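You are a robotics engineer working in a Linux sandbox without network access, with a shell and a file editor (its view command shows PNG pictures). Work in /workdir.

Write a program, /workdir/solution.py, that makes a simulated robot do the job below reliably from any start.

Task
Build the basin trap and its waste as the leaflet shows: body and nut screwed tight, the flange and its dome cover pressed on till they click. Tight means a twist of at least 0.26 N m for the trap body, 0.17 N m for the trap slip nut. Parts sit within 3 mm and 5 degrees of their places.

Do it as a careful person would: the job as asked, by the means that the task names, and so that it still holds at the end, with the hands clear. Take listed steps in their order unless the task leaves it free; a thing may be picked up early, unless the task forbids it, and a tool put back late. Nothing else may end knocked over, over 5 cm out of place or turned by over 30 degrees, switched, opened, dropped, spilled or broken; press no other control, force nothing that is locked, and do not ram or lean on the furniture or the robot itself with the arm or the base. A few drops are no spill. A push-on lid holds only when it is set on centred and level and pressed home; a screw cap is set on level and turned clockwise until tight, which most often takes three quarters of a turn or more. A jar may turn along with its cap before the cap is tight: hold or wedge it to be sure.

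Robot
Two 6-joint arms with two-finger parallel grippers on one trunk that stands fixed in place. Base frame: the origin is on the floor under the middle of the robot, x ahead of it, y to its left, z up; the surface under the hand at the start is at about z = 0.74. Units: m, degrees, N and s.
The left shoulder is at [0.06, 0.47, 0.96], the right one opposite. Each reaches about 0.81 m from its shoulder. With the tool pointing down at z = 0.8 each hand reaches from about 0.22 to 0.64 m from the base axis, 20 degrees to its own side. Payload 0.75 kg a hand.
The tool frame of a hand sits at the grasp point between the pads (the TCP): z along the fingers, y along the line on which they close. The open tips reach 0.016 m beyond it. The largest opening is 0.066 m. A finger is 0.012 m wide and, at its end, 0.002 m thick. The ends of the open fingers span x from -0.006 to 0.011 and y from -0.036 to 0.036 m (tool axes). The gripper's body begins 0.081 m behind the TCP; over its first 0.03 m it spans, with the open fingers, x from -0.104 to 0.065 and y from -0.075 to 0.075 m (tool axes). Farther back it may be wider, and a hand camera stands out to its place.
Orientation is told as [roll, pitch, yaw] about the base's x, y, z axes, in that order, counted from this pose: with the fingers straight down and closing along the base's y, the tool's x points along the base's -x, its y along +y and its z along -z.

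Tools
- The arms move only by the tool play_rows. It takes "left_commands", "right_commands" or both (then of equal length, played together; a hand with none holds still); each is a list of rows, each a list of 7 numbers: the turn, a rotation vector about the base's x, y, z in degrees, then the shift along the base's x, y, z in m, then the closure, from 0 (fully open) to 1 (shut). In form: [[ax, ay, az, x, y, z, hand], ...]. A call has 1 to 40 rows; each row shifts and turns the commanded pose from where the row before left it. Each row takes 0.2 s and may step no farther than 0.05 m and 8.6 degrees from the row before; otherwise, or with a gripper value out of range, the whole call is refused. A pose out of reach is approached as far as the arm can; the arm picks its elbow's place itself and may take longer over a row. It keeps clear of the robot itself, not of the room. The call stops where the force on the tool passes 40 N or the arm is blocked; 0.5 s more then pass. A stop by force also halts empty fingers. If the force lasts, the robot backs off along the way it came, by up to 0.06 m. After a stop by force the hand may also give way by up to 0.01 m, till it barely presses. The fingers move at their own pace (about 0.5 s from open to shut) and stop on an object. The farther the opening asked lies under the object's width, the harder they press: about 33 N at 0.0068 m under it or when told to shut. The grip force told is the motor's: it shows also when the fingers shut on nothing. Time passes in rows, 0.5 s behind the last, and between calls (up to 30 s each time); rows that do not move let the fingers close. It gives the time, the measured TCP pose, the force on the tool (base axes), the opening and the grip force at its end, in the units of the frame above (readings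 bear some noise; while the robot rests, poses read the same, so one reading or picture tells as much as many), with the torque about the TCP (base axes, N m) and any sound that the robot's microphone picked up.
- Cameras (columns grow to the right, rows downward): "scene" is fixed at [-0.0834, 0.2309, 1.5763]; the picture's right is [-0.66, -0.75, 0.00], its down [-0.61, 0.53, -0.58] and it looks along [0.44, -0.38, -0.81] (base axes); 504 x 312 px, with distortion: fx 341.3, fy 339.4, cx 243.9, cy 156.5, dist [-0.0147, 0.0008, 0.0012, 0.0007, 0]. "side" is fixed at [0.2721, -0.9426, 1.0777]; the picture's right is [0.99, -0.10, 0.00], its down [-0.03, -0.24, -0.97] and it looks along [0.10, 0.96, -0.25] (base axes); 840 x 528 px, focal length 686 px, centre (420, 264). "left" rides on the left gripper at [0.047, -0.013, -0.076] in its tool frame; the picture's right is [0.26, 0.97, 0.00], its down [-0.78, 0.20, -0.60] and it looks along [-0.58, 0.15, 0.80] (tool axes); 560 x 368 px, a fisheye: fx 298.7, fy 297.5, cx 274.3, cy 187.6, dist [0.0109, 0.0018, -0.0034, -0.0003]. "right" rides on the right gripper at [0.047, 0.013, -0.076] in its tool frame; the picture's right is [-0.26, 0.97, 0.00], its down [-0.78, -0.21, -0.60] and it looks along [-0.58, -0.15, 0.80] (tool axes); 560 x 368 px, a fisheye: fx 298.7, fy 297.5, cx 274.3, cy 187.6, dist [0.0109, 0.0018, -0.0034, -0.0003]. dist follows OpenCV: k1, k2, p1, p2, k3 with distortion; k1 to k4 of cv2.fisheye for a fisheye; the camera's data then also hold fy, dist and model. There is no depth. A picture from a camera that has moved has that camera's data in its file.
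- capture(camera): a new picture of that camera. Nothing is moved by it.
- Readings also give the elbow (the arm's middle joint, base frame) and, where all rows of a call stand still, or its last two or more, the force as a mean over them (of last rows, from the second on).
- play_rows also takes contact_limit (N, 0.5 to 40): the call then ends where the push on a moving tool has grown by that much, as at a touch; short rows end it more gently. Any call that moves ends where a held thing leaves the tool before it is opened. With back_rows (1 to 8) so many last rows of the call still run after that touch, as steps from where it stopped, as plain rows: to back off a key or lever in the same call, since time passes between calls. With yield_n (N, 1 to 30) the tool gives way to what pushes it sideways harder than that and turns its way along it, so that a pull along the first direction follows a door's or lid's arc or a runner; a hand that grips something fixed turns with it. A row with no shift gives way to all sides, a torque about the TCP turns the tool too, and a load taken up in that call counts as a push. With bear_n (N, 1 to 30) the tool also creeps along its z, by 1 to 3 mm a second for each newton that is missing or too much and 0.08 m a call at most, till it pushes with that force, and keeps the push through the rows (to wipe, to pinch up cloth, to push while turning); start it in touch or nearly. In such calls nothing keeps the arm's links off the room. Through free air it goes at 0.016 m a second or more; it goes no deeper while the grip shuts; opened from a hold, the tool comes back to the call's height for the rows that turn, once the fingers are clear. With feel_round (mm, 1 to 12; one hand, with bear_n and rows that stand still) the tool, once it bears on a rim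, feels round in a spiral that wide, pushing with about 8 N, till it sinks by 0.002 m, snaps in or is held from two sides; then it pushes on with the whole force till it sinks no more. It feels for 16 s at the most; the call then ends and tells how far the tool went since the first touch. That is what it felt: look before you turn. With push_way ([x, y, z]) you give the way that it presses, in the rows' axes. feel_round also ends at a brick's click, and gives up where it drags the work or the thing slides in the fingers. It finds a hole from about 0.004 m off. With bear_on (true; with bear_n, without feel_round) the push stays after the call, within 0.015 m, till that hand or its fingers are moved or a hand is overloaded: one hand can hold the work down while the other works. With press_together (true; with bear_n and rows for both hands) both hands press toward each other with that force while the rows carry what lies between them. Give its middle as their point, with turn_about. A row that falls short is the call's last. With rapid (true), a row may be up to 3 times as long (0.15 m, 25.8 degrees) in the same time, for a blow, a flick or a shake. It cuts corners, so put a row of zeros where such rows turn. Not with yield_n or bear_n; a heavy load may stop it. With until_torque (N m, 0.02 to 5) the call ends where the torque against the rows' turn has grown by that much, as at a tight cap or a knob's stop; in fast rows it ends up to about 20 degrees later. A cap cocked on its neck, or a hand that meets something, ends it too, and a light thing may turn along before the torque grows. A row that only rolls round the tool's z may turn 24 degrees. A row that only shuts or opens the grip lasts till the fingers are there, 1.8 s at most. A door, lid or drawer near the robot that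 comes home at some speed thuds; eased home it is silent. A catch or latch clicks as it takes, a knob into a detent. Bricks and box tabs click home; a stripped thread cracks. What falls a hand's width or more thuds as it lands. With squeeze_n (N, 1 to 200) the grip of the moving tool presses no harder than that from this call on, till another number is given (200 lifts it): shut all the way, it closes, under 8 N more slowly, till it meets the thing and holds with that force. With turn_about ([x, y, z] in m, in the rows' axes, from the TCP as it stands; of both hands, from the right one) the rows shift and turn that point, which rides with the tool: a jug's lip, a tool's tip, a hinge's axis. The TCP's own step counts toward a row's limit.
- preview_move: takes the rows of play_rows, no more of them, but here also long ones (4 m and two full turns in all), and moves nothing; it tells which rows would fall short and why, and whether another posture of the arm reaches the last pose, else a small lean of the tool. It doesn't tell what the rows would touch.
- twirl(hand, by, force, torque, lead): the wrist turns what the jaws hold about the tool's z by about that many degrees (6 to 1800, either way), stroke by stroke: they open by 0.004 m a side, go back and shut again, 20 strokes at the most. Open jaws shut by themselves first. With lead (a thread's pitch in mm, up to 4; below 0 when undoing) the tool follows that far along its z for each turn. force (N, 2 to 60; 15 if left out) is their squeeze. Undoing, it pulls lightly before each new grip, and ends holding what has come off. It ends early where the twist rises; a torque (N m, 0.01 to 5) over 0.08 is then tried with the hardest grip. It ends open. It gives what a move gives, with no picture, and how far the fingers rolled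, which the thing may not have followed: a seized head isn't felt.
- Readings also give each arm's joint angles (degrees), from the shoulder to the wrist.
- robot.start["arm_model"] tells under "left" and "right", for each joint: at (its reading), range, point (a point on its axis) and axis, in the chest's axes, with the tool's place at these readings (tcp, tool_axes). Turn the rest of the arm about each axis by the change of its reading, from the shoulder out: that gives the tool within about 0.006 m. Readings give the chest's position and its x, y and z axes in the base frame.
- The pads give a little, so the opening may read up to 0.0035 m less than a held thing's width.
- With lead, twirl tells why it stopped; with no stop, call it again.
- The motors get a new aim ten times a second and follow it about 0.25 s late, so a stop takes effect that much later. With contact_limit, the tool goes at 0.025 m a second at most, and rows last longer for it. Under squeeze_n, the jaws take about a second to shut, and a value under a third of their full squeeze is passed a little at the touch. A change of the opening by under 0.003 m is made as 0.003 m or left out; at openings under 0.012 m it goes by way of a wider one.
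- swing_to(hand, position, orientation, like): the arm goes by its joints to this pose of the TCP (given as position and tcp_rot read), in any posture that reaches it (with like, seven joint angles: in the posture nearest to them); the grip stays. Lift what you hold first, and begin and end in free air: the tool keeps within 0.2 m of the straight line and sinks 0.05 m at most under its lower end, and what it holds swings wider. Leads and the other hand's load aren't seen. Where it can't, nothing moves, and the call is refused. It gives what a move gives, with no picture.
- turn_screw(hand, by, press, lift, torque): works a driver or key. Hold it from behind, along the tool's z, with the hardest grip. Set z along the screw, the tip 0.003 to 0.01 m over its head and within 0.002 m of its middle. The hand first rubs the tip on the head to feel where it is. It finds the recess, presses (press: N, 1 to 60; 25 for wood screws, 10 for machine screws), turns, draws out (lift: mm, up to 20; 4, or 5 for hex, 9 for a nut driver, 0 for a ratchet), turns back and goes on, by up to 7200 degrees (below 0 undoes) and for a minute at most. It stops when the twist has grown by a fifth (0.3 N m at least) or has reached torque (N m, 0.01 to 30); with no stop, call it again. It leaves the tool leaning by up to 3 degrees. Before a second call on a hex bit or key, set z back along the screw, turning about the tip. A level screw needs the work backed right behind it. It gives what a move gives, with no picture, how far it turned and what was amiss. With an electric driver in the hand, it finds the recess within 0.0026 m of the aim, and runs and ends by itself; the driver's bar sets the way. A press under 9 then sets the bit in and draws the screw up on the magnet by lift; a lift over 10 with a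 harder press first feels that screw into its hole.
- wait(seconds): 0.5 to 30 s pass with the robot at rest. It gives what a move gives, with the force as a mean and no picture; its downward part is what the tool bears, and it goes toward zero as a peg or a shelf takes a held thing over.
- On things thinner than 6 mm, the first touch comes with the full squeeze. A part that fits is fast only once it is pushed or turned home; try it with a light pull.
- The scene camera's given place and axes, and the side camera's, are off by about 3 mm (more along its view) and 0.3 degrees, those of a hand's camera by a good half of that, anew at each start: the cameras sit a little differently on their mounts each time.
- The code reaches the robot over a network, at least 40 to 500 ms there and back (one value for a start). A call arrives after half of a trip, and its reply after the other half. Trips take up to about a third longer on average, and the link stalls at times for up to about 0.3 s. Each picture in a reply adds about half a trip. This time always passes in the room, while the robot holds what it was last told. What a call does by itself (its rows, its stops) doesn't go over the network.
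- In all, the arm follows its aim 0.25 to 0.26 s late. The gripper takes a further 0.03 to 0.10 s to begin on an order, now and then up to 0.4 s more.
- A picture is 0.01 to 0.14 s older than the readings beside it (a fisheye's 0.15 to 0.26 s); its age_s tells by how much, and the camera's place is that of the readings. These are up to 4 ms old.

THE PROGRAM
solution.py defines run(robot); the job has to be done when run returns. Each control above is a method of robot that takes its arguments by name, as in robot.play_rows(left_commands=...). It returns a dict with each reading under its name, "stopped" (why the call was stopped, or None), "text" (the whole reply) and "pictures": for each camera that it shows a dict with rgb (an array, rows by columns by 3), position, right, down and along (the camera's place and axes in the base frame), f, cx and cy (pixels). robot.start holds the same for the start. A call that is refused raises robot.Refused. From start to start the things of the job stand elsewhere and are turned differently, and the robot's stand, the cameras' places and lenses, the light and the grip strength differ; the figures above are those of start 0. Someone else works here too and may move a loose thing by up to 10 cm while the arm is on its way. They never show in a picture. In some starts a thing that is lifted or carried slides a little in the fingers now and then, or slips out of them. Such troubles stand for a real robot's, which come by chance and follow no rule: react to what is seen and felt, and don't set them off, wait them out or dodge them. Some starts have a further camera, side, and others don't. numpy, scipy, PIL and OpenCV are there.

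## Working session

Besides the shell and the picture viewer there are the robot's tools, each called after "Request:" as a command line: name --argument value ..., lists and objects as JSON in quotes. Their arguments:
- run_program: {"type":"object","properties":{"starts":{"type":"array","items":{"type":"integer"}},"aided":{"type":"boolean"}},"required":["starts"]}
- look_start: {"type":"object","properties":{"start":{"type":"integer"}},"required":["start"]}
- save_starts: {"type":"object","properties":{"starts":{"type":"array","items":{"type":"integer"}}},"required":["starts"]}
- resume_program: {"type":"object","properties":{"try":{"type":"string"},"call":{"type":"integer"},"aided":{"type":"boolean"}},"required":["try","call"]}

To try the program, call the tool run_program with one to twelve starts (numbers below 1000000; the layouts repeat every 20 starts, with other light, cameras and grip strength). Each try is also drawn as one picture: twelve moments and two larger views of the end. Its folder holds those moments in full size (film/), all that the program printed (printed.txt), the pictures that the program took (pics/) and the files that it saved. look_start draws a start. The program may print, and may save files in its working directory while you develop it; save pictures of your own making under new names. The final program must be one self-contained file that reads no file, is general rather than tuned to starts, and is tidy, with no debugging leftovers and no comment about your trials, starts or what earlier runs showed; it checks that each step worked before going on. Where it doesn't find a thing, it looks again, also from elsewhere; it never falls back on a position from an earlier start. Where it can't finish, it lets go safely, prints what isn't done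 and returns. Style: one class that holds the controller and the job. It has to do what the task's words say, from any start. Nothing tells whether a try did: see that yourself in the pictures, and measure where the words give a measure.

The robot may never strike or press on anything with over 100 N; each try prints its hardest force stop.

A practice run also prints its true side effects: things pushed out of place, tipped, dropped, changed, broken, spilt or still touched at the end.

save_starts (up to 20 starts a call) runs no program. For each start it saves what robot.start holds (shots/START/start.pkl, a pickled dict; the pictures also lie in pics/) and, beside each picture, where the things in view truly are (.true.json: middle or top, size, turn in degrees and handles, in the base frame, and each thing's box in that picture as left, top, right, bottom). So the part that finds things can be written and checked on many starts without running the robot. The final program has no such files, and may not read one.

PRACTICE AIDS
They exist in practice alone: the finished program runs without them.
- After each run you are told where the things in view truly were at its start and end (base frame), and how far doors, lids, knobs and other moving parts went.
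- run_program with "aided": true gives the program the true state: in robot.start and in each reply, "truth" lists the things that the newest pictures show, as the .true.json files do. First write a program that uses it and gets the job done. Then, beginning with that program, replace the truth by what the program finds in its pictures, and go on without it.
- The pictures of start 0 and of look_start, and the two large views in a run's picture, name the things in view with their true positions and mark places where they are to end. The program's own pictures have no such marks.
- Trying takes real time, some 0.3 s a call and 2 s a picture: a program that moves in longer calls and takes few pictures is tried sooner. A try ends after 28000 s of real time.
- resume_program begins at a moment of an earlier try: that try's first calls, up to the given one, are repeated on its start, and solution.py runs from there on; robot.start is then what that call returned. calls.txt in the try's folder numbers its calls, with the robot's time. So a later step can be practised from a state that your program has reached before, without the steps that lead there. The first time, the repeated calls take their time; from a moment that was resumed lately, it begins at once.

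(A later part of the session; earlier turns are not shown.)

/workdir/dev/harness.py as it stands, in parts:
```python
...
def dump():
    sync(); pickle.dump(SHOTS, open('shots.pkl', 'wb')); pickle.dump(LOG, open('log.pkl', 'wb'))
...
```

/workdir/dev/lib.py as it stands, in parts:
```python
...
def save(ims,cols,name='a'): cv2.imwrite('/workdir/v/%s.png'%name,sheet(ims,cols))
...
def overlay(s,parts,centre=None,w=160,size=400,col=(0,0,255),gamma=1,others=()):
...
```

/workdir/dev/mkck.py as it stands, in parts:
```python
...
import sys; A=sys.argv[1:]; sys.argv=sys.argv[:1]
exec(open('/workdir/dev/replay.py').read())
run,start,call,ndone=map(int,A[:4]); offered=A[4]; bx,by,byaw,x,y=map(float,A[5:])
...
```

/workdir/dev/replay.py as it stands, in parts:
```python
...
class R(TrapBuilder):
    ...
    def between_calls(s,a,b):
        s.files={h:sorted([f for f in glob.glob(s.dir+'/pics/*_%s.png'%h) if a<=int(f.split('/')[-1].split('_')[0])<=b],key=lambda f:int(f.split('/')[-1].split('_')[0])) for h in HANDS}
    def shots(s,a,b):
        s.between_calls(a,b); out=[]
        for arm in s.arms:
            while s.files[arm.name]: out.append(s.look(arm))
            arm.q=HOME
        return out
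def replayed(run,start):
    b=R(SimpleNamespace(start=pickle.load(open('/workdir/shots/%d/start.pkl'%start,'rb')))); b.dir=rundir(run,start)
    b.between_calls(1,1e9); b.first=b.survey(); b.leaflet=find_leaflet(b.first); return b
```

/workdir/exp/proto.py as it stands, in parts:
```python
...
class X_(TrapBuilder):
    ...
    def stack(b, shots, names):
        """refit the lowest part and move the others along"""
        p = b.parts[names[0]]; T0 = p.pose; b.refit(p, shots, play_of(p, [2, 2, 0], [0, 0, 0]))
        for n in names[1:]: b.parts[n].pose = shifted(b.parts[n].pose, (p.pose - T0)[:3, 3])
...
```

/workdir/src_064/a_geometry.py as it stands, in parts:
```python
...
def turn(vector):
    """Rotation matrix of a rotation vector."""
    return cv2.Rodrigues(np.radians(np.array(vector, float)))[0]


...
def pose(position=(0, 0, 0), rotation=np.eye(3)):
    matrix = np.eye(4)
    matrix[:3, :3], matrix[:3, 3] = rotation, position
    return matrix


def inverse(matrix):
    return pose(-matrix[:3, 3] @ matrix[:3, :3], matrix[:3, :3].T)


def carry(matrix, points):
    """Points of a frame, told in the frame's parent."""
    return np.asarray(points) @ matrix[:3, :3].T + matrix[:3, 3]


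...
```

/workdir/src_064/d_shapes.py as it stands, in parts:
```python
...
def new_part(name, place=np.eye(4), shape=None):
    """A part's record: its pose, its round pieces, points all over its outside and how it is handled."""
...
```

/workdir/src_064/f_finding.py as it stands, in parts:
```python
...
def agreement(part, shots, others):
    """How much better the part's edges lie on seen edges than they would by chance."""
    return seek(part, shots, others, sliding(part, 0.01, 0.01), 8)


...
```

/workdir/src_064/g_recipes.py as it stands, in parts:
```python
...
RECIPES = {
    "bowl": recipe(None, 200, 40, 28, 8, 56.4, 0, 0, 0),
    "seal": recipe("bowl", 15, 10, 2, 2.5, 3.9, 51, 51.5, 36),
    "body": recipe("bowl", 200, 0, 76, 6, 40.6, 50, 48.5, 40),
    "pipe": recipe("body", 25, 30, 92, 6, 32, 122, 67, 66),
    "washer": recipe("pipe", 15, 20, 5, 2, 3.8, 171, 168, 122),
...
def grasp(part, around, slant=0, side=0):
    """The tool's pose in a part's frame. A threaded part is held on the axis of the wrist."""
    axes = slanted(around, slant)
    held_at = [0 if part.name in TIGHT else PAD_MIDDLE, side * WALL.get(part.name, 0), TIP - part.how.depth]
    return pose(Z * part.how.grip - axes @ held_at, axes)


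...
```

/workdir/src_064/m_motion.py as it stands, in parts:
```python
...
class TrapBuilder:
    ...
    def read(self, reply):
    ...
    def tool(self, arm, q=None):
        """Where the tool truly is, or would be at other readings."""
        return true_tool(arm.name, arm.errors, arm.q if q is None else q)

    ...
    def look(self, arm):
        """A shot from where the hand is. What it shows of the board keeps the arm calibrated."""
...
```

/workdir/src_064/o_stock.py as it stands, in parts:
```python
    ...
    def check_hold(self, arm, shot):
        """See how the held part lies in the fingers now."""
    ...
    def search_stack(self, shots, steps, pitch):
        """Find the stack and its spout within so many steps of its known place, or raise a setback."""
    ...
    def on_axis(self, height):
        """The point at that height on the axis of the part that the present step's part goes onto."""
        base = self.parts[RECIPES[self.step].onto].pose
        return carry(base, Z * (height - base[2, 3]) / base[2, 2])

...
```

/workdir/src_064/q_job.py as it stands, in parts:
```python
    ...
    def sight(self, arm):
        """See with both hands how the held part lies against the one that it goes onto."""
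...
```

```bash
cd /workdir && cat src/g_recipes.py dev/replay.py; cat build.py; cat exp/job.py
```

```text
# ------------------------------------------------------------------ how each part is handled

def recipe(onto, squeeze, slant, *millimetres):
    names = ("grip", "depth", "width", "meets", "freed", "seat")
    return SimpleNamespace(onto=onto, squeeze=squeeze, slant=slant, **dict(zip(names, np.array(millimetres) * MM)))


# In the leaflet's order: the part that it goes onto, the squeeze (N), the most that the hand may
# slant against its axis; in mm the height of the grip on it, how far the tips reach past that and
# its width there; then the height of its foot where it meets the stack, is let go and is home.
RECIPES = {
    "bowl": recipe(None, 200, 40, 28, 8, 56.4, 0, 0, 0),
    "seal": recipe("bowl", 15, 10, 2, 2.5, 3.9, 51, 51.5, 36),
    "body": recipe("bowl", 200, 0, 76, 6, 40.6, 50, 48.5, 40),
    "pipe": recipe("body", 25, 30, 92, 6, 32, 122, 67, 66),
    "washer": recipe("pipe", 15, 20, 5, 2, 3.8, 171, 168, 122),
    "ring": recipe("pipe", 12, 20, 1.5, 3, 40.6, 171, 160, 129),
    "nut": recipe("pipe", 200, 20, 14, 6, 51, 150, 142, 112),
    "flange": recipe("pipe", 25, 20, 44.5, 7.5, 58.4, 171, 157, 155),
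    "basket": recipe("flange", 15, 30, 31, 5, 11.6, 201, 180, 177),
    "dome": recipe("basket", 20, 20, 4.5, 3.5, 51.8, 215, 208.5, 207),
}
# Where their usual grip is out of reach, these are moved by a lower one.
LOW_GRIPS = {"body": [recipe(None, 200, 0, 8, 6, 58.4)], "pipe": [recipe(None, 25, 0, at, 6, 32) for at in (45, 13)],
             "nut": [recipe(None, 25, 0, 6, 5, 51)], "flange": [recipe(None, 25, 0, 10, 6, 37.6)]}
# The soft rings are pinched by their wall, at this radius, so that they stay round.
WALL = {"seal": 26.6 * MM, "washer": 18.1 * MM}
# The twist (N m) at which a thread is tight, and the threads' pitch.
TIGHT, PITCH = {"body": 0.26, "nut": 0.17}, 3 * MM
CLICKING = ("flange", "dome")
# The opening with which the fingertips push a part home.
PUSH_GAP = {"seal": 51.5 * MM, "pipe": 27.5 * MM, "washer": 34.5 * MM, "ring": 34.5 * MM,
            "flange": 44 * MM, "basket": 0.0, "dome": 0.0}
FULL_GAP, TIP, PAD_MIDDLE = 66 * MM, 16 * MM, 3.5 * MM


def slanted(around, slant):
    """Axes of a tool that comes down a part's axis, slanted about the line on which it closes."""
    return turn(Z * around) @ turn(Y * slant) @ FINGERS_DOWN


def grasp(part, around, slant=0, side=0):
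    """The tool's pose in a part's frame. A threaded part is held on the axis of the wrist."""
    axes = slanted(around, slant)
    held_at = [0 if part.name in TIGHT else PAD_MIDDLE, side * WALL.get(part.name, 0), TIP - part.how.depth]
    return pose(Z * part.how.grip - axes @ held_at, axes)


def opening_for(part):
    return min(part.how.width + (9 if part.name in WALL else 16) * MM, FULL_GAP)


def grips(arm, part):
    """Whether the fingers stand as far apart as they do on this part; they and their pads give."""
    return 0.88 * part.how.width - 2.5 * MM < arm.gap < part.how.width + (1 if part.name in WALL else 3) * MM


def wrist_room(arm):
    """How much farther the wrist can turn clockwise."""
    return 160 - MIRROR[arm.name] * arm.q[5]


def backed(tool, distance):
    return shifted(tool, -tool[:3, 2] * distance)


def off_floor(tool):
    """The tool's pose, raised by a little if its fingertips would reach into what lies flat under a thin part."""
    tips = carry(tool, FINGER[0, [[1, 3, 0], [2, 3, 0]]])
    return shifted(tool, Z * np.clip(np.max(floor_under(tips) - tips[:, 2]), 0, 0.003))


def all_round(point, rotation=np.eye(3)):
    """A pose at a point, turned every way about the vertical."""
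    return [pose(point, turn(Z * yaw) @ rotation) for yaw in range(0, 360, 15)]
"""shots of a final-build run, from its saved pictures"""
exec(open('/workdir/dev/lib.py').read())
import json
class R(TrapBuilder):
    def steer(s,arm,path,*a,**k): arm.q=path[-1]
    def swing(s,arm,q): arm.q=q
    def snap(s,arm):
        f=s.files[arm.name].pop(0); d=json.load(open(f[:-3]+'json')); cam=pose(d['position'],Rotation.from_matrix(np.column_stack([d[k] for k in('right','down','along')])).as_matrix())
        arm.q=backward(arm.name,cam@inverse(arm.mount),HOME); d['rgb']=cv2.imread(f)[...,::-1]
        s.robot.capture=lambda camera:dict(text='',pictures={camera:d}); sh=TrapBuilder.snap(s,arm); sh.n=int(f.split('/')[-1].split('_')[0]); return sh
    def between_calls(s,a,b):
        s.files={h:sorted([f for f in glob.glob(s.dir+'/pics/*_%s.png'%h) if a<=int(f.split('/')[-1].split('_')[0])<=b],key=lambda f:int(f.split('/')[-1].split('_')[0])) for h in HANDS}
    def shots(s,a,b):
        s.between_calls(a,b); out=[]
        for arm in s.arms:
            while s.files[arm.name]: out.append(s.look(arm))
            arm.q=HOME
        return out
def replayed(run,start):
    b=R(SimpleNamespace(start=pickle.load(open('/workdir/shots/%d/start.pkl'%start,'rb')))); b.dir=rundir(run,start)
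    b.between_calls(1,1e9); b.first=b.survey(); b.leaflet=find_leaflet(b.first); return b
"""python build.py [exp.py [checkpoint.pkl]] -> solution.py"""
import sys,glob,base64,zlib
src=''.join(open(f).read() for f in sorted(glob.glob('/workdir/src/*.py')) if len(sys.argv)==1 or 'z_run' not in f)
if len(sys.argv)>1:
    ck=repr(base64.b85encode(zlib.compress(open(sys.argv[2],'rb').read()))) if len(sys.argv)>2 else 'None'
    src+=open('/workdir/dev/harness.py').read()+'\nCHECKPOINT = '+ck+'\n'+open('/workdir/exp/proto.py').read()*('X_' in open(sys.argv[1]).read())+open(sys.argv[1]).read()
compile(src,'solution.py','exec'); open('/workdir/solution.py','w').write(src); print(len(src.split('\n')),'lines')
# traced full job
def fmt(v): return np.round(np.asarray(v) * 1e3, 1).tolist()
def where(p): return '%s at %s tilt %.1f' % (p.name, fmt(p.pose[:3, 3]), angle(p.pose[:3, 2], Z))
def truth_of(n):
    t = TRUTH.get(n)
    return ' | true mid %s tilt %s z %s' % (np.round(true_at(n) * 1e3).tolist(), t['tilt'], np.round((np.array(t['foot_top_z']) - .748) * 1e3).tolist()) if t and 'board' in TRUTH else ''
_is_seen = is_seen
def is_seen(part, shots, others):
    r = _is_seen(part, shots, others); is_seen.last = (round(float(agreement(part, shots, others)), 3), bool(r)); return r
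class T_(TrapBuilder):
    tag = ''
    def say(s, *a): print('[%d %.0fs]' % (s.robot.n, s.reply['time']), *a)
    def mark(s):
        sync()
        for sh in SHOTS[-2:]:
            if s.robot.n - sh['n'] < 3: sh['drawn'] = {n: p.pose.copy() for n, p in s.parts.items()}
    def snap(s, arm):
        sh = TrapBuilder.snap(s, arm); keep(sh, str(s.step), s.robot.png); sh.slim.update(n=s.robot.n, drawn={n: p.pose.copy() for n, p in s.parts.items()}); return sh
    def survey(s):
        r = TrapBuilder.survey(s); sync(); return r
    def take_stock(s, *a):
        TrapBuilder.take_stock(s, *a)
        for p in s.parts.values(): s.say('stock', where(p), truth_of(p.name))
        s.stock_call = s.robot.n
    def find_loose_parts(s, shots):
        s.quiet = True; r = TrapBuilder.find_loose_parts(s, shots); s.quiet = False; s.say('doubts', fmt(r), 'found', len(s.parts)); return r
    def build_in(s, name):
        s.tries = getattr(s, 'tries', 0) + 1; checkpoint(s, '%02d_%s' % (s.tries, name)); s.say('=== STEP', name); TrapBuilder.build_in(s, name)
    def choose_site(s):
        r = TrapBuilder.choose_site(s); s.say('site', fmt(r), 'reach', s.reaches(r[None]).ravel(), 'in way', [p.name for p in s.in_the_way(r)]); return r
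    def plan(s, part, places, *a):
        t = time.process_time(); r = TrapBuilder.plan(s, part, places, *a)
        s.say('plan', part.name, len(places), 'places ->', r and (r.arm.name, 'slant %.0f' % angle(r.grasp[:3, 2], -Z), 'lean %.0f' % angle(r.tool[:3, 2], -Z), 'cost %.0f' % r.cost, r.near[0].round().tolist()), 'cpu %.1f' % (time.process_time() - t)); return r
    def refit(s, part, shots, shift):
        T = part.pose; r = TrapBuilder.refit(s, part, shots, shift); s.mark()
        if not getattr(s, 'quiet', 0): s.say('refit', where(part), 'moved', fmt(step_between(T, part.pose)[:3]), is_seen.last, truth_of(part.name))
        return r
    def close_on(s, arm, part):
        try: TrapBuilder.close_on(s, arm, part)
        finally: s.say('closed gap', fmt(arm.gap))
    def check_hold(s, arm, shot):
        H = arm.hold; TrapBuilder.check_hold(s, arm, shot); s.mark(); d = step_between(H, arm.hold)
        s.say('hold', arm.held.name, 'change', fmt(d[:3]), d[3:].round(1), 'agree %.2f' % agreement(arm.held, [shot], []), 'gap', fmt(arm.gap))
    def bring(s, arm, *a):
        r = TrapBuilder.bring(s, arm, *a); s.say('brought to', fmt(r[:3, 3]), 'q', arm.q.round()); return r
    def find_stack(s, shots, *a):
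        T = s.stack[0].pose; r = TrapBuilder.find_stack(s, shots, *a); s.mark(); s.stack_note = 'stack moved %s agree %.2f' % (fmt((s.stack[0].pose - T)[:2, 3]), r); return r
    def sight(s, arm):
        TrapBuilder.sight(s, arm); s.mark(); p = arm.held; b = s.parts[RECIPES[s.step].onto]
        s.say('sight: off axis', fmt(p.pose[:2, 3] - s.on_axis(p.pose[2, 3])[:2]), 'z', fmt(p.pose[2, 3]), 'tilt', np.degrees(p.pose[:2, 2]).round(1), 'base tilt', np.degrees(b.pose[:2, 2]).round(1), s.stack_note)
    def settle(s, arm, goal, within=.0005, tries=5):
        n = s.robot.n; r = TrapBuilder.settle(s, arm, goal, within, tries)
        if within < .0008: s.say('  settled', fmt(step_between(goal, s.tool(arm))[:3]), 'in', s.robot.n - n)
        return r
    def lower(s, arm, goal, most, *a):
        n = s.robot.n; s.pushed = 0
        try: TrapBuilder.lower(s, arm, goal, most, *a)
        finally: s.say('  lowered: left', fmt(step_between(goal, s.tool(arm))[:3]), 'in', s.robot.n - n, 'push', s.pushed, 'F', s.reply[arm.name + '_ft_force'])
    def steer(s, arm, path, free=True, push=np.zeros(3)):
        s.pushed = -push[2]; q0 = arm.q; TrapBuilder.steer(s, arm, path, free, push)
        e = (s.tool(arm) - s.tool(arm, path[-1]))[:3, 3]
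        if free and len(path) > 3: s.say('ARRIVE', arm.name, arm.held and arm.held.name, len(path), fmt(e), (arm.q - path[-1]).round(1).tolist(), 'rows', arm.rows, 'slack', arm.slack[:, 0].round(1).tolist(), arm.slack[1:3, 1].round(2).tolist(), 'q', arm.q.round().tolist())
        if hasattr(s, 'turning'): s.turning.append('%d:%.2f/%.1f/z%.1f' % (-push[2], s.reply[arm.name + '_torque'][2], abs(arm.aim[5] - arm.q[5]), s.tool(arm)[2, 3] * 1e3))
    def stroke(s, arm, part):
        s.turning = []; q = arm.q[5]
        try: return TrapBuilder.stroke(s, arm, part)
        finally: s.say('stroke', arm.name, 'q5 %.0f..%.0f' % (q, arm.q[5]), ' '.join(s.turning)); del s.turning
    def take_hold(s, part):
        checkpoint(s, 'hold%d' % s.robot.n); r = TrapBuilder.take_hold(s, part); s.mark(); s.say('regrip', where(part), s.stack_note, truth_of(part.name)); return r
    def lift_stack(s, arm, h):
        TrapBuilder.lift_stack(s, arm, h); s.say('lifted', where(s.stack[0]), 'gap', fmt(arm.gap))
    def brace(s, arm):
        TrapBuilder.brace(s, arm); h = s.other(arm); s.say('braced', h.name, h.q.round(), 'lean %.0f' % angle(s.tool(h)[:3, 2], -Z), s.stack_note, truth_of('bowl'), 'F', s.reply[arm.name + '_ft_force'], s.reply[h.name + '_ft_force'])
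    def twist(s, arm, n):
        r = TrapBuilder.twist(s, arm, n); s.twists.append('%.0f:%.2f/%.1f%s' % (arm.q[5], r, abs(arm.aim[5] - arm.q[5]), '*' * (n > 1))); return r
    def tighten(s, arm, part):
        s.twists = []
        try: return TrapBuilder.tighten(s, arm, part)
        finally: s.say('tighten', arm.name, len(s.twists), 'run %.2f' % np.median([float(t.split(':')[1].split('/')[0]) for t in s.twists] or [0]), ' '.join(s.twists[-24:]))
    def inspect(s, arm, part):
        try: r = TrapBuilder.inspect(s, arm, part)
        finally: s.mark(); s.say('inspect', where(part), is_seen.last, s.stack_note, truth_of(part.name))
        s.say('  proud', fmt(r)); return r
    def view(s, arm, *w):
        r = TrapBuilder.view(s, arm, *w)
        if not r: s.say('no viewpoint', arm.name, fmt(w[0]))
        return r
    def dip(s, arm, point, target, depth):
        n = s.robot.n; TrapBuilder.dip(s, arm, point, target, depth); s.say('  dipped in', s.robot.n - n, 'off', fmt(carry(s.tool(arm), point) - target), 'F', s.reply[arm.name + '_ft_force'])
    def route(s, arm, goal, detours=0, ample=-1.0):
        r = TrapBuilder.route(s, arm, goal, detours, ample)
        if ample > .02 and r is None: s.say('NOT AMPLE', arm.name, arm.held and arm.held.name, fmt(s.tool(arm)[:3, 3]), fmt(s.tool(arm, goal)[:3, 3]))
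        if detours: s.say('DETOUR', arm.name, r is not None, arm.q.round(), goal.round())
        return r
    def swing(s, arm, q):
        a = arm.q; TrapBuilder.swing(s, arm, q)
        if s.leaflet is not None and (np.abs(q - HOME).max() > 0 or np.abs(a - q).max() > 2 or np.abs(arm.q - q).max() > 2): s.say('swing', arm.name, a.round(), q.round(), 'off', (arm.q - q).round(1))
    def work(s):
        s.sbs = getattr(s, 'sbs', -1) + 1
        if s.sbs > MAX_SETBACKS: raise KeyboardInterrupt('too many setbacks')
        try:
            if s.resumed: s.resumed = False; return s.carry_on()
            s.from_work = 1; checkpoint(s, 'work%d' % s.sbs); s.from_work = 0; return TrapBuilder.work(s)
        except Exception as e:
            if not isinstance(e, Setback): print('ERROR', traceback.format_exc()[-1500:])
            s.say('SETBACK', e, [f.name for f in traceback.extract_tb(e.__traceback__) if f.name not in ('steer', 'play')][-7:]); raise
MAX_SETBACKS = 6
def experiment(robot):
    b = builder(robot, T_); b.sbs = -1; b.resumed = CHECKPOINT is not None and not getattr(b, 'from_work', 0); b.build(); b.say('finished', b.done)
    print(' ' * 2000); b.say('finished', len(b.done), 'setbacks', b.sbs)
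```

Request:
save_starts --starts '[251,253,258,259]'

```text
shots/251: start.pkl, pics/000_scene.true.json, pics/000_right.true.json, pics/000_left.true.json, pics/000_side.true.json
shots/253: start.pkl, pics/000_scene.true.json, pics/000_right.true.json, pics/000_left.true.json, pics/000_side.true.json
shots/258: start.pkl, pics/000_scene.true.json, pics/000_right.true.json, pics/000_left.true.json, pics/000_side.true.json
shots/259: start.pkl, pics/000_scene.true.json, pics/000_right.true.json, pics/000_left.true.json, pics/000_side.true.json
```

```bash
cd /workdir && cat dev/lib.py | head -40; cat dev/mkck.py; cat > /tmp/r251.py <<'E'
exec(open('/workdir/dev/replay.py').read())
b=replayed(66,251)
L,Rr=b.arms if b.arms[0].name=='left' else b.arms[::-1]
print([a.name for a in b.arms])
# run through all pictures to keep calibration
b.files=None
sh=b.shots(70,360)
print(len(sh))
pickle.dump(b.__dict__.copy() if False else None,open('/tmp/x.pkl','wb'))
E
ls runs/066_start251/pics | grep png | tr '\n' ' '
```

```text
"""exec-able: loads src + helpers for offline work"""
import glob,sys,pickle,time
exec(''.join(open(f).read() for f in sorted(glob.glob('/workdir/src/*.py'))))
sys.path.insert(0,'/workdir/dev'); from cam0 import sheet
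np.set_printoptions(precision=2,suppress=True,linewidth=220)
def rundir(n,s=None): return sorted(glob.glob('/workdir/runs/%03d_start%s'%(n,'*' if s is None else s)))[0]
def load_shots(n,s=None,a=-1,b=1e9):
    out=[]
    for d in pickle.load(open(rundir(n,s)+'/shots.pkl','rb')):
        if not a<=d.get('n',0)<=b: continue
        sh=SimpleNamespace(**d)
        if sh.image.ndim<3: sh.image=cv2.GaussianBlur(cv2.imdecode(sh.image,1).astype(np.float32),(0,0),.7)
        sh.image=sh.image.astype(np.float32); out.append(sh)
    return out
def bgr(shot): return np.ascontiguousarray(np.clip(shot.image[...,::-1],0,255).astype(np.uint8))
def save(ims,cols,name='a'): cv2.imwrite('/workdir/v/%s.png'%name,sheet(ims,cols))
def text(im,t,at=(3,14),col=(0,255,255),s=.45): cv2.putText(im,str(t),at,0,s,(0,0,0),3); cv2.putText(im,str(t),at,0,s,col,1); return im
def overlay(s,parts,centre=None,w=160,size=400,col=(0,0,255),gamma=1,others=()):
    c=project(s,centre if centre is not None else carry(parts[0].pose,Z*SHAPES[parts[0].name][0].tubes[:,3].max()/2)); k=size/w
    im=cv2.resize(cv2.getRectSubPix(bgr(s),(w,w),tuple(map(float,np.clip(c,-500,1000)))),(size,size),interpolation=cv2.INTER_CUBIC); eye=s.camera[:3,3]
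    im=(255*(im/255.)**gamma).astype(np.uint8)
    for p in parts:
        pts,_=edges_of(p,eye,4*np.linalg.norm(eye-p.pose[:3,3])/300); pts=pts[~hidden(pts,eye,[*parts,*others])]
        for u in (project(s,pts)-c)*k+(size-1)/2:
            if abs(u).max()<2000: cv2.circle(im,(int(u[0]*8),int(u[1]*8)),7,col if p.name!='washer' else (255,255,0),-1,cv2.LINE_AA,3)
    return im[::-1,::-1].copy()
def P(name,T): return new_part(name,T)
def truth_pose(truth,n):
    b=truth['board']; B=inverse(pose([*b['centre'][:2],.748],turn(Z*(b['yaw']+90)))); t=truth[n]
    c=carry(B,t['centre']); R=turn(Z*(t['yaw']-b['yaw']-90))
    return pose(c-R@[0.013*(n=='body'),0,t['size'][2]/2],R)
def survey_of(l): return load_shots(28+(l>=10),20+l)
def state_of(l): return pickle.load(open(rundir(28+(l>=10),20+l)+'/ck_cal.pkl','rb'))
def centre_of(truth,n):
    b=truth['board']; return carry(inverse(pose([*b['centre'][:2],.748],turn(Z*(b['yaw']+90)))),truth[n]['centre'])
def builder_of(path):
    n,state,truth=pickle.load(open(path,'rb')); b=TrapBuilder.__new__(TrapBuilder); vars(b).update(offered=None, lifter=None, tightness={}); vars(b).update(state); b.setbacks = Counter(); vars(b).setdefault('known',dict(b.parts)); b.truth=truth; [vars(p).setdefault('how',RECIPES.get(p.name)) for p in b.parts.values()]; [vars(a).setdefault('rows',0) for a in b.arms]; return b
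"""mkck.py RUN START CALL NDONE OFFERED boardx boardy boardyaw bowlx bowly -> v/ck_START.pkl : a state to resume a final-build run from (hands at home)"""
import sys; A=sys.argv[1:]; sys.argv=sys.argv[:1]
exec(open('/workdir/dev/replay.py').read())
run,start,call,ndone=map(int,A[:4]); offered=A[4]; bx,by,byaw,x,y=map(float,A[5:])
b=replayed(run,start); b.shots(30,75)
c=carry(inverse(pose([bx,by,.748],turn(Z*(byaw+90)))),[x,y,.748])*[1,1,0]
b.done=list(RECIPES)[:ndone]; b.step=list(RECIPES)[ndone]; b.offered=None if offered=='-' else offered
b.stack=[new_part(n,pose(c+Z*RECIPES[n].seat)) for n in b.done]; b.parts={p.name:p for p in b.stack}; b.site=c
V={k:v for k,v in vars(b).items() if k not in('robot','reply','first','files','dir')}; V['from_work']=1; V['rehome']=1
pickle.dump((call,V,{}),open('/workdir/v/ck_%d.pkl'%start,'wb')); print(c)
000_left.png 000_right.png 000_scene.png 000_side.png 005_left.png 008_left.png 010_left.png 013_left.png 016_left.png 018_left.png 023_right.png 026_right.png 028_right.png 031_right.png 034_right.png 036_right.png 041_left.png 044_left.png 047_left.png 050_left.png 054_left.png 057_left.png 062_right.png 065_right.png 067_right.png 070_right.png 073_right.png 075_right.png 082_right.png 085_right.png 098_right.png 100_right.png 113_right.png 120_left.png 122_left.png 129_left.png 133_right.png 134_left.png 135_right.png 138_left.png 139_right.png 148_left.png 149_right.png 152_left.png 153_right.png 164_left.png 165_right.png 168_left.png 169_right.png 173_left.png 174_right.png 179_left.png 181_right.png 187_right.png 215_right.png 218_left.png 225_left.png 248_left.png 250_right.png 260_left.png 263_left.png 273_left.png 284_left.png 286_left.png 289_left.png 291_left.png 293_left.png 295_left.png 300_right.png 302_right.png 304_right.png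 306_right.png 308_right.png 310_right.png 316_right.png 320_right.png 332_right.png 334_right.png 344_right.png 350_right.png 352_right.png 358_right.png 363_left.png 364_right.png 365_left.png 368_right.png 369_left.png 379_right.png 380_left.png 383_right.png 384_left.png 
```

```bash
cd /workdir && cat > /tmp/r251.py <<'E'
exec(open('/workdir/dev/replay.py').read())
b=replayed(66,251)
A={a.name:a for a in b.arms}; L,Rr=A['left'],A['right']
b.shots(40,352)
c=carry(inverse(pose([.444,.01,.748],turn(Z*0))),[.323,.027,.748])*[1,1,0]
b.done=['bowl','seal']; b.step='body'; b.offered='body'
b.stack=[new_part(n,pose(c+Z*RECIPES[n].seat)) for n in b.done]; b.parts={p.name:p for p in b.stack}; b.site=c
body=b.parts['body']=new_part('body',pose(c)); body.how=RECIPES['body']
Rr.gap=.039
b.between_calls(358,358); sh=b.look(Rr)
best=[]
for around in range(0,360,10):
    Rr.hold=inverse(grasp(body,around)); body.pose=sh.tool@Rr.hold; best.append((agreement(body,[sh],[]),around))
print(sorted(best)[-3:]); Rr.hold=inverse(grasp(body,max(best)[1])); Rr.held=body
b.check_hold(Rr,sh)
b.between_calls(363,363); b.look(L)
b.search_stack([b.between_calls(363,363) or b.look(L)],3,.01); print('stack',b.stack[0].pose[:3,3]*1e3,c*1e3)
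ims=[]
for r,l in((364,365),(368,369),(379,380),(383,384)):
    b.between_calls(r,l); b.look(Rr); b.look(L); b.between_calls(r,l)
    got=[]; lk=b.look; b.look=lambda a:(got.append(lk(a)),got[-1])[1]
    try: b.sight(Rr)
    except Setback as e: print(e)
    b.look=lk
    print(r,'tool',b.tool(Rr)[:3,3]*1e3,'body',body.pose[:3,3]*1e3,'aside',(body.pose[:3,3]-b.on_axis(body.pose[2,3]))*1e3,'tilt',np.degrees(body.pose[:2,2]),'stack',b.stack[0].pose[:3,3]*1e3,'hold',Rr.hold[:3,3]*1e3)
    ims+=[overlay(s,[body,*b.stack],c+Z*.05,200) for s in got]
save(ims,4)
E
OMP_NUM_THREADS=1 python /tmp/r251.py
```

```text
[(np.float64(0.032072558999061584), 270), (np.float64(0.03236113861203194), 190), (np.float64(0.0345168374478817), 210)]Traceback (most recent call last):
  File "/tmp/r251.py", line 17, in <module>
    b.search_stack([b.between_calls(363,363) or b.look(L)],3,.01); print('stack',b.stack[0].pose[:3,3]*1e3,c*1e3)
    ~~~~~~~~~~~~~~^^^^^^^^^^^^^^^^^^^^^^^^^^^^^^^^^^^^^^^^^^^^^^^
  File "<string>", line 1497, in search_stack
Setback: the stack is not to be seen
```

View /workdir/v/a.png

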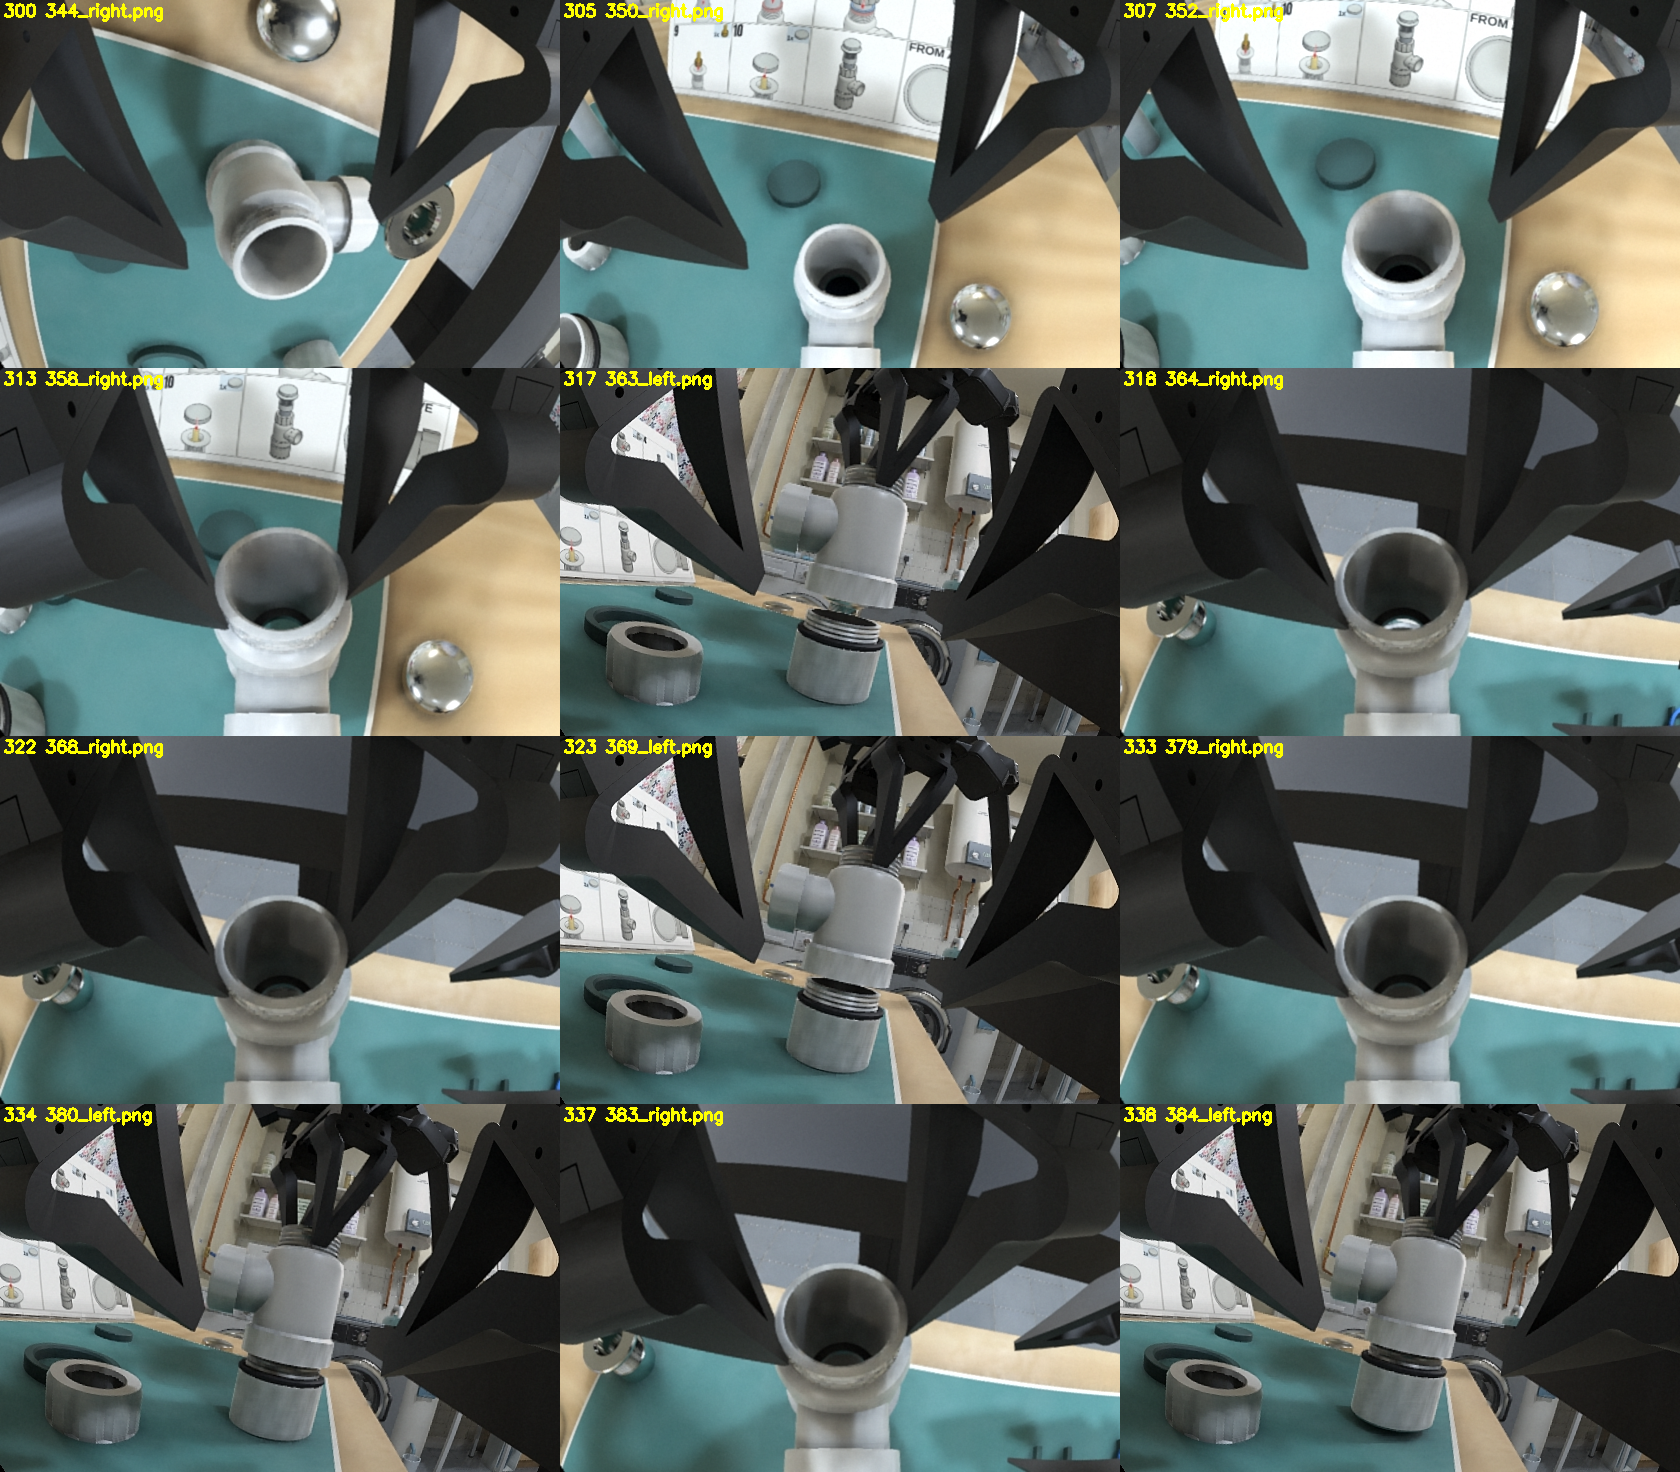

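```bash
cd /workdir && cat > /tmp/r251.py <<'E'
exec(open('/workdir/dev/replay.py').read())
b=replayed(66,251)
A={a.name:a for a in b.arms}; L,Rr=A['left'],A['right']
b.shots(40,352)
Rr.gap=.039
b.between_calls(368,368); sh=b.look(Rr); c=sh.tool[:3,3]*[1,1,0]; print(c, Rr.q)
b.done=['bowl','seal']; b.step='body'; b.offered='body'
b.stack=[new_part(n,pose(c+Z*RECIPES[n].seat)) for n in b.done]; b.parts={p.name:p for p in b.stack}; b.site=c
body=b.parts['body']=new_part('body',pose(c)); body.how=RECIPES['body']
b.between_calls(358,358); sh=b.look(Rr)
best=[]
for around in range(0,360,15):
    Rr.hold=inverse(grasp(body,around)); Rr.held=body; b.check_hold(Rr,sh); best.append((agreement(body,[sh],[]),around,Rr.hold))
best.sort(key=lambda t:t[0]); print([t[:2] for t in best[-3:]]); Rr.hold=best[-1][2]
b.between_calls(363,363); b.look(L)
b.search_stack([b.between_calls(363,363) or b.look(L)],1,.005); print('stack',b.stack[0].pose[:3,3]*1e3,c*1e3)
ims=[]
for r,l in((364,365),(368,369),(379,380),(383,384)):
    b.between_calls(r,l); b.look(Rr); b.look(L); b.between_calls(r,l)
    got=[]; lk=b.look; b.look=lambda a:(got.append(lk(a)),got[-1])[1]
    try: b.sight(Rr)
    except Setback as e: print(e)
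    b.look=lk
    print(r,'tool',b.tool(Rr)[:3,3]*1e3,'body',body.pose[:3,3]*1e3,'aside',(body.pose[:3,3]-b.on_axis(body.pose[2,3]))*1e3,'tilt',np.degrees(body.pose[:2,2]),'stack',b.stack[0].pose[:3,3]*1e3,'hold',Rr.hold[:3,3]*1e3)
    ims+=[overlay(s,[body,*b.stack],c+Z*.05,200) for s in got]
save(ims,4)
E
OMP_NUM_THREADS=1 python /tmp/r251.py
```

```text
[-0.11 -0.04  0.  ] [  59.45   36.9    67.83   -0.96   74.28 -151.4 ]
[(np.float64(0.13814480602741241), 315), (np.float64(0.14190368354320526), 45), (np.float64(0.18775323033332825), 195)]
stack [-111.69  -37.43    0.  ] [-113.35  -37.45    0.  ]
364 tool [-113.86  -35.33  150.93] body [-111.31  -35.44   63.82] aside [0.03 2.94 0.  ] tilt [-0.08  0.2 ] stack [-111.34  -38.38    0.12] hold [ 2.63  1.86 87.09]
368 tool [-113.2   -37.37  143.58] body [-110.69  -37.31   56.41] aside [0.9  1.75 0.  ] tilt [-0.02  0.11] stack [-111.59  -39.06    0.05] hold [ 2.66  1.75 87.15]
379 tool [-114.23  -38.17  136.7 ] body [-112.62  -37.89   49.3 ] aside [-0.16  2.41  0.  ] tilt [ 0.55 -0.06] stack [-112.46  -40.29    0.22] hold [ 1.9   1.07 87.39]
the stack is not where it was
383 tool [-114.66  -39.83  143.03] body [-112.05  -39.56   55.59] aside [ 0.39 -0.09  0.  ] tilt [-0.17 -0.09] stack [-112.44  -39.47    0.  ] hold [ 2.23  1.27 87.45]
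```

View /workdir/v/a.png

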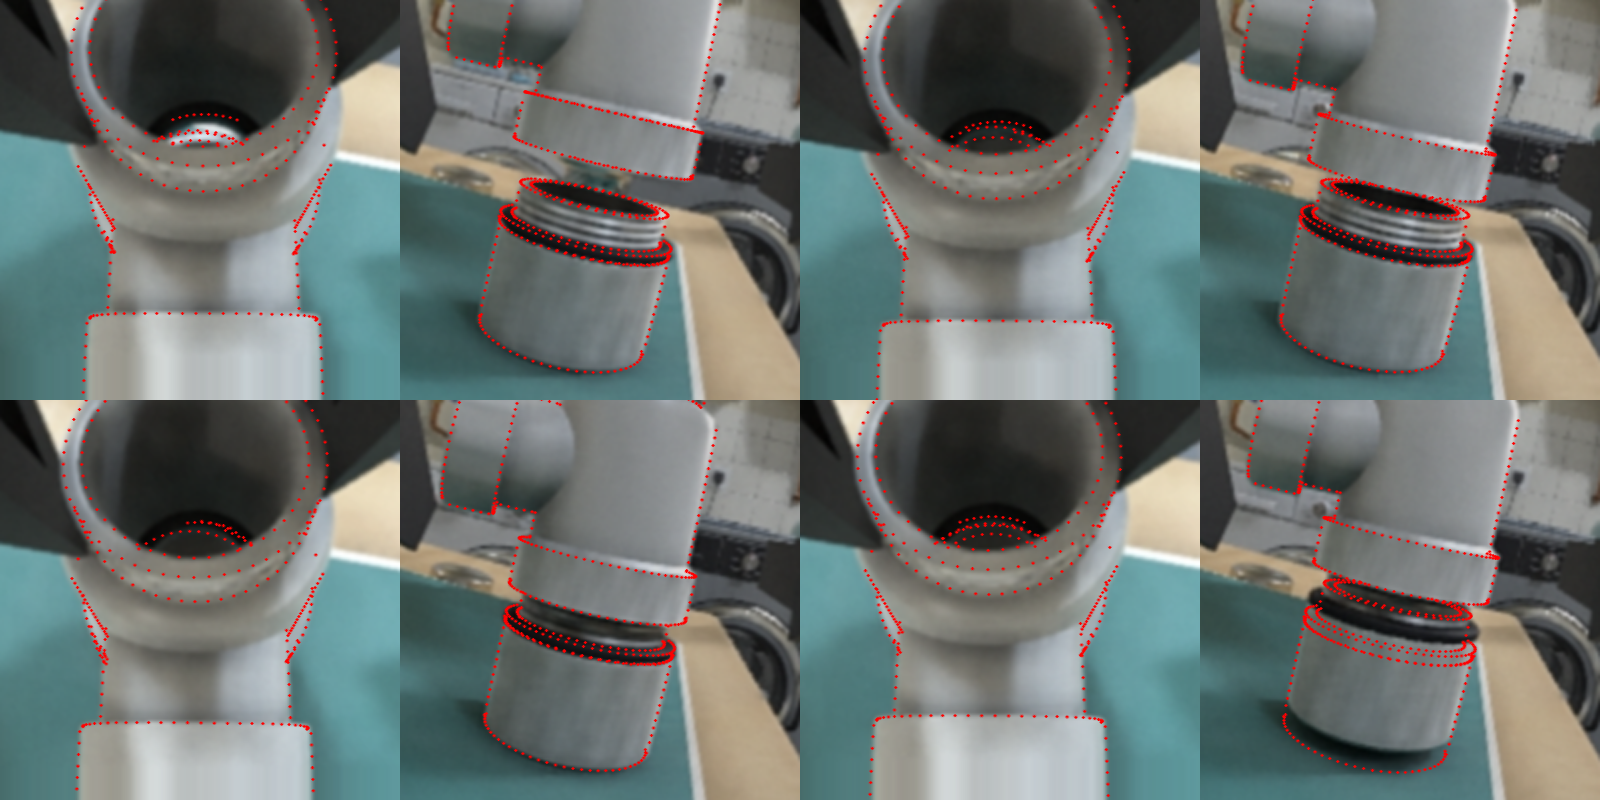

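```bash
cd /workdir && for r in 047 048 05 06; do for f in runs/${r}*/printed.txt; do awk -v f=$f '/=== STEP/{s=$NF} /sight: off/ && s=="body"{l=$0} /stroke/ && s=="body" && l{print substr(f,6,14), l; l=""}' $f; done; done | cut -c1-150; grep -c . /dev/null; for f in runs/0[456]*/printed.txt; do awk -v f=$f '/=== STEP/{if(s=="body"&&n)printf "%s:%d ",substr(f,6,13),n; s=$NF;n=0} /dipped/ && s=="body"{n++}' $f; done
```

```text
057_start224/p [352 834s] sight: off axis [-0.2, -1.3] z 48.5 tilt [0.5 1. ] base tilt [0. 0.] stack moved [0.5, -0.7] agree 0.17
064_start236/p [272 601s] sight: off axis [-0.2, 1.0] z 48.9 tilt [ 0.4 -0.2] base tilt [0. 0.] stack moved [-0.1, -1.2] agree 0.15
064_start242/p [289 624s] sight: off axis [0.8, -0.0] z 49.8 tilt [ 0.8 -0.1] base tilt [0. 0.] stack moved [-1.1, -0.0] agree 0.09
064_start243/p [244 567s] sight: off axis [0.9, 1.0] z 49.1 tilt [ 0.1 -0.1] base tilt [0. 0.] stack moved [-1.0, -0.8] agree 0.20
064_start245/p [309 699s] sight: off axis [-0.3, -0.1] z 49.0 tilt [0.3 0.8] base tilt [0. 0.] stack moved [0.2, -0.3] agree 0.13
064_start246/p [341 716s] sight: off axis [-1.4, 0.9] z 48.6 tilt [0.1 0. ] base tilt [0. 0.] stack moved [0.8, -1.9] agree 0.18
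064_start247/p [277 666s] sight: off axis [-0.4, -0.2] z 49.0 tilt [ 0.5 -0.2] base tilt [0. 0.] stack moved [2.1, -1.1] agree 0.18
064_start256/p [310 651s] sight: off axis [-0.5, -0.2] z 48.7 tilt [-0.  0.] base tilt [0. 0.] stack moved [0.7, 0.5] agree 0.15
064_start272/p [309 746s] sight: off axis [0.4, 0.1] z 49.1 tilt [-0.5  0.4] base tilt [0. 0.] stack moved [-0.3, -1.0] agree 0.14
0
041_start43/p:1 041_start46/p:2 041_start48/p:3 041_start49/p:1 041_start52/p:1 041_start55/p:1 041_start61/p:1 041_start64/p:1 042_start68/p:1 042_start70/p:1 042_start71/p:1 042_start73/p:1 042_start77/p:1 042_start78/p:1 042_start79/p:1 046_start100/:2 046_start104/:1 046_start105/:1 046_start106/:1 046_start112/:1 046_start114/:1 046_start117/:1 057_start224/:1 064_start236/:1 064_start242/:1 064_start243/:1 064_start245/:1 064_start246/:6 064_start247/:2 064_start256/:1 064_start272/:1 awk: fatal: cannot open file `runs/048*/printed.txt' for reading: No such file or directory
```

```bash
cd /workdir && grep -n -B14 -A3 "SETBACK" runs/064_start246/printed.txt | grep -v ARRIVE | cut -c1-220 | head -70; grep -n "SETBACK" runs/064*/printed.txt | cut -c1-260
```

```text
430-[1073 2038s] inspect basket at [-88.4, 52.6, 177.0] tilt 2.5 (0.145, True) stack moved [0.2, -0.8] agree 0.19  | true mid [-89.0, 53.0, 196.0] tilt 0 z [177.0, 216.0]
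431-[1073 2038s]   proud 0.3
432-checkpoint 10_dome call 1073
433-[1073 2038s] === STEP dome
436-[1076 2053s] plan dome 24 places -> ('right', 'slant 20', 'lean 20', 'cost 13', [27.0, 40.0, 91.0, 3.0, 69.0, 6.0]) cpu 0.4
438-[1079 2058s] refit dome at [-80.3, -242.8, -0.0] tilt 0.0 moved [0.9, -0.3, -0.2] (0.161, True)  | true mid [-82.0, -242.0, 7.0] tilt 0 z [0.0, 15.0]
440-[1082 2063s] refit dome at [-80.8, -243.1, 0.0] tilt 0.0 moved [-0.5, -0.3, 0.1] (0.155, True)  | true mid [-82.0, -242.0, 7.0] tilt 0 z [0.0, 15.0]
442-[1084 2067s]   settled [-0.4, 0.0, 0.0] in 1
443-[1086 2070s] closed gap 50.0
444:[1087 2071s] SETBACK the arm was stopped: stopped in row 5 (right hand): the held thing left the tool; the commanded pose is now the measured one ['work', 'carry_on', 'build_in', 'build_in', 'mount', 'fetch', 'pick']
445-Setback: the arm was stopped: stopped in row 5 (right hand): the held thing left the tool; the commanded pose is now the measured one
446-checkpoint work1 call 1087
runs/064_start245/printed.txt:139:[246 555s] SETBACK the arm was stopped: stopped in row 6 (right hand): the held thing left the tool; the commanded pose is now the measured one ['carry_on', 'build_in', 'build_in', 'mount', 'bring', 'bring', 'travel']
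runs/064_start246/printed.txt:444:[1087 2071s] SETBACK the arm was stopped: stopped in row 5 (right hand): the held thing left the tool; the commanded pose is now the measured one ['work', 'carry_on', 'build_in', 'build_in', 'mount', 'fetch', 'pick']
runs/064_start247/printed.txt:170:[343 827s] SETBACK the lifted stack is not where it should be ['build_in', 'build_in', 'screw', 'tighten', 'tighten', 'brace', 'brace']
runs/064_start272/printed.txt:133:[237 567s] SETBACK the body did not stay where it was put ['carry_on', 'build_in', 'build_in', 'mount', 'fetch', 'restage', 'set_down']
```

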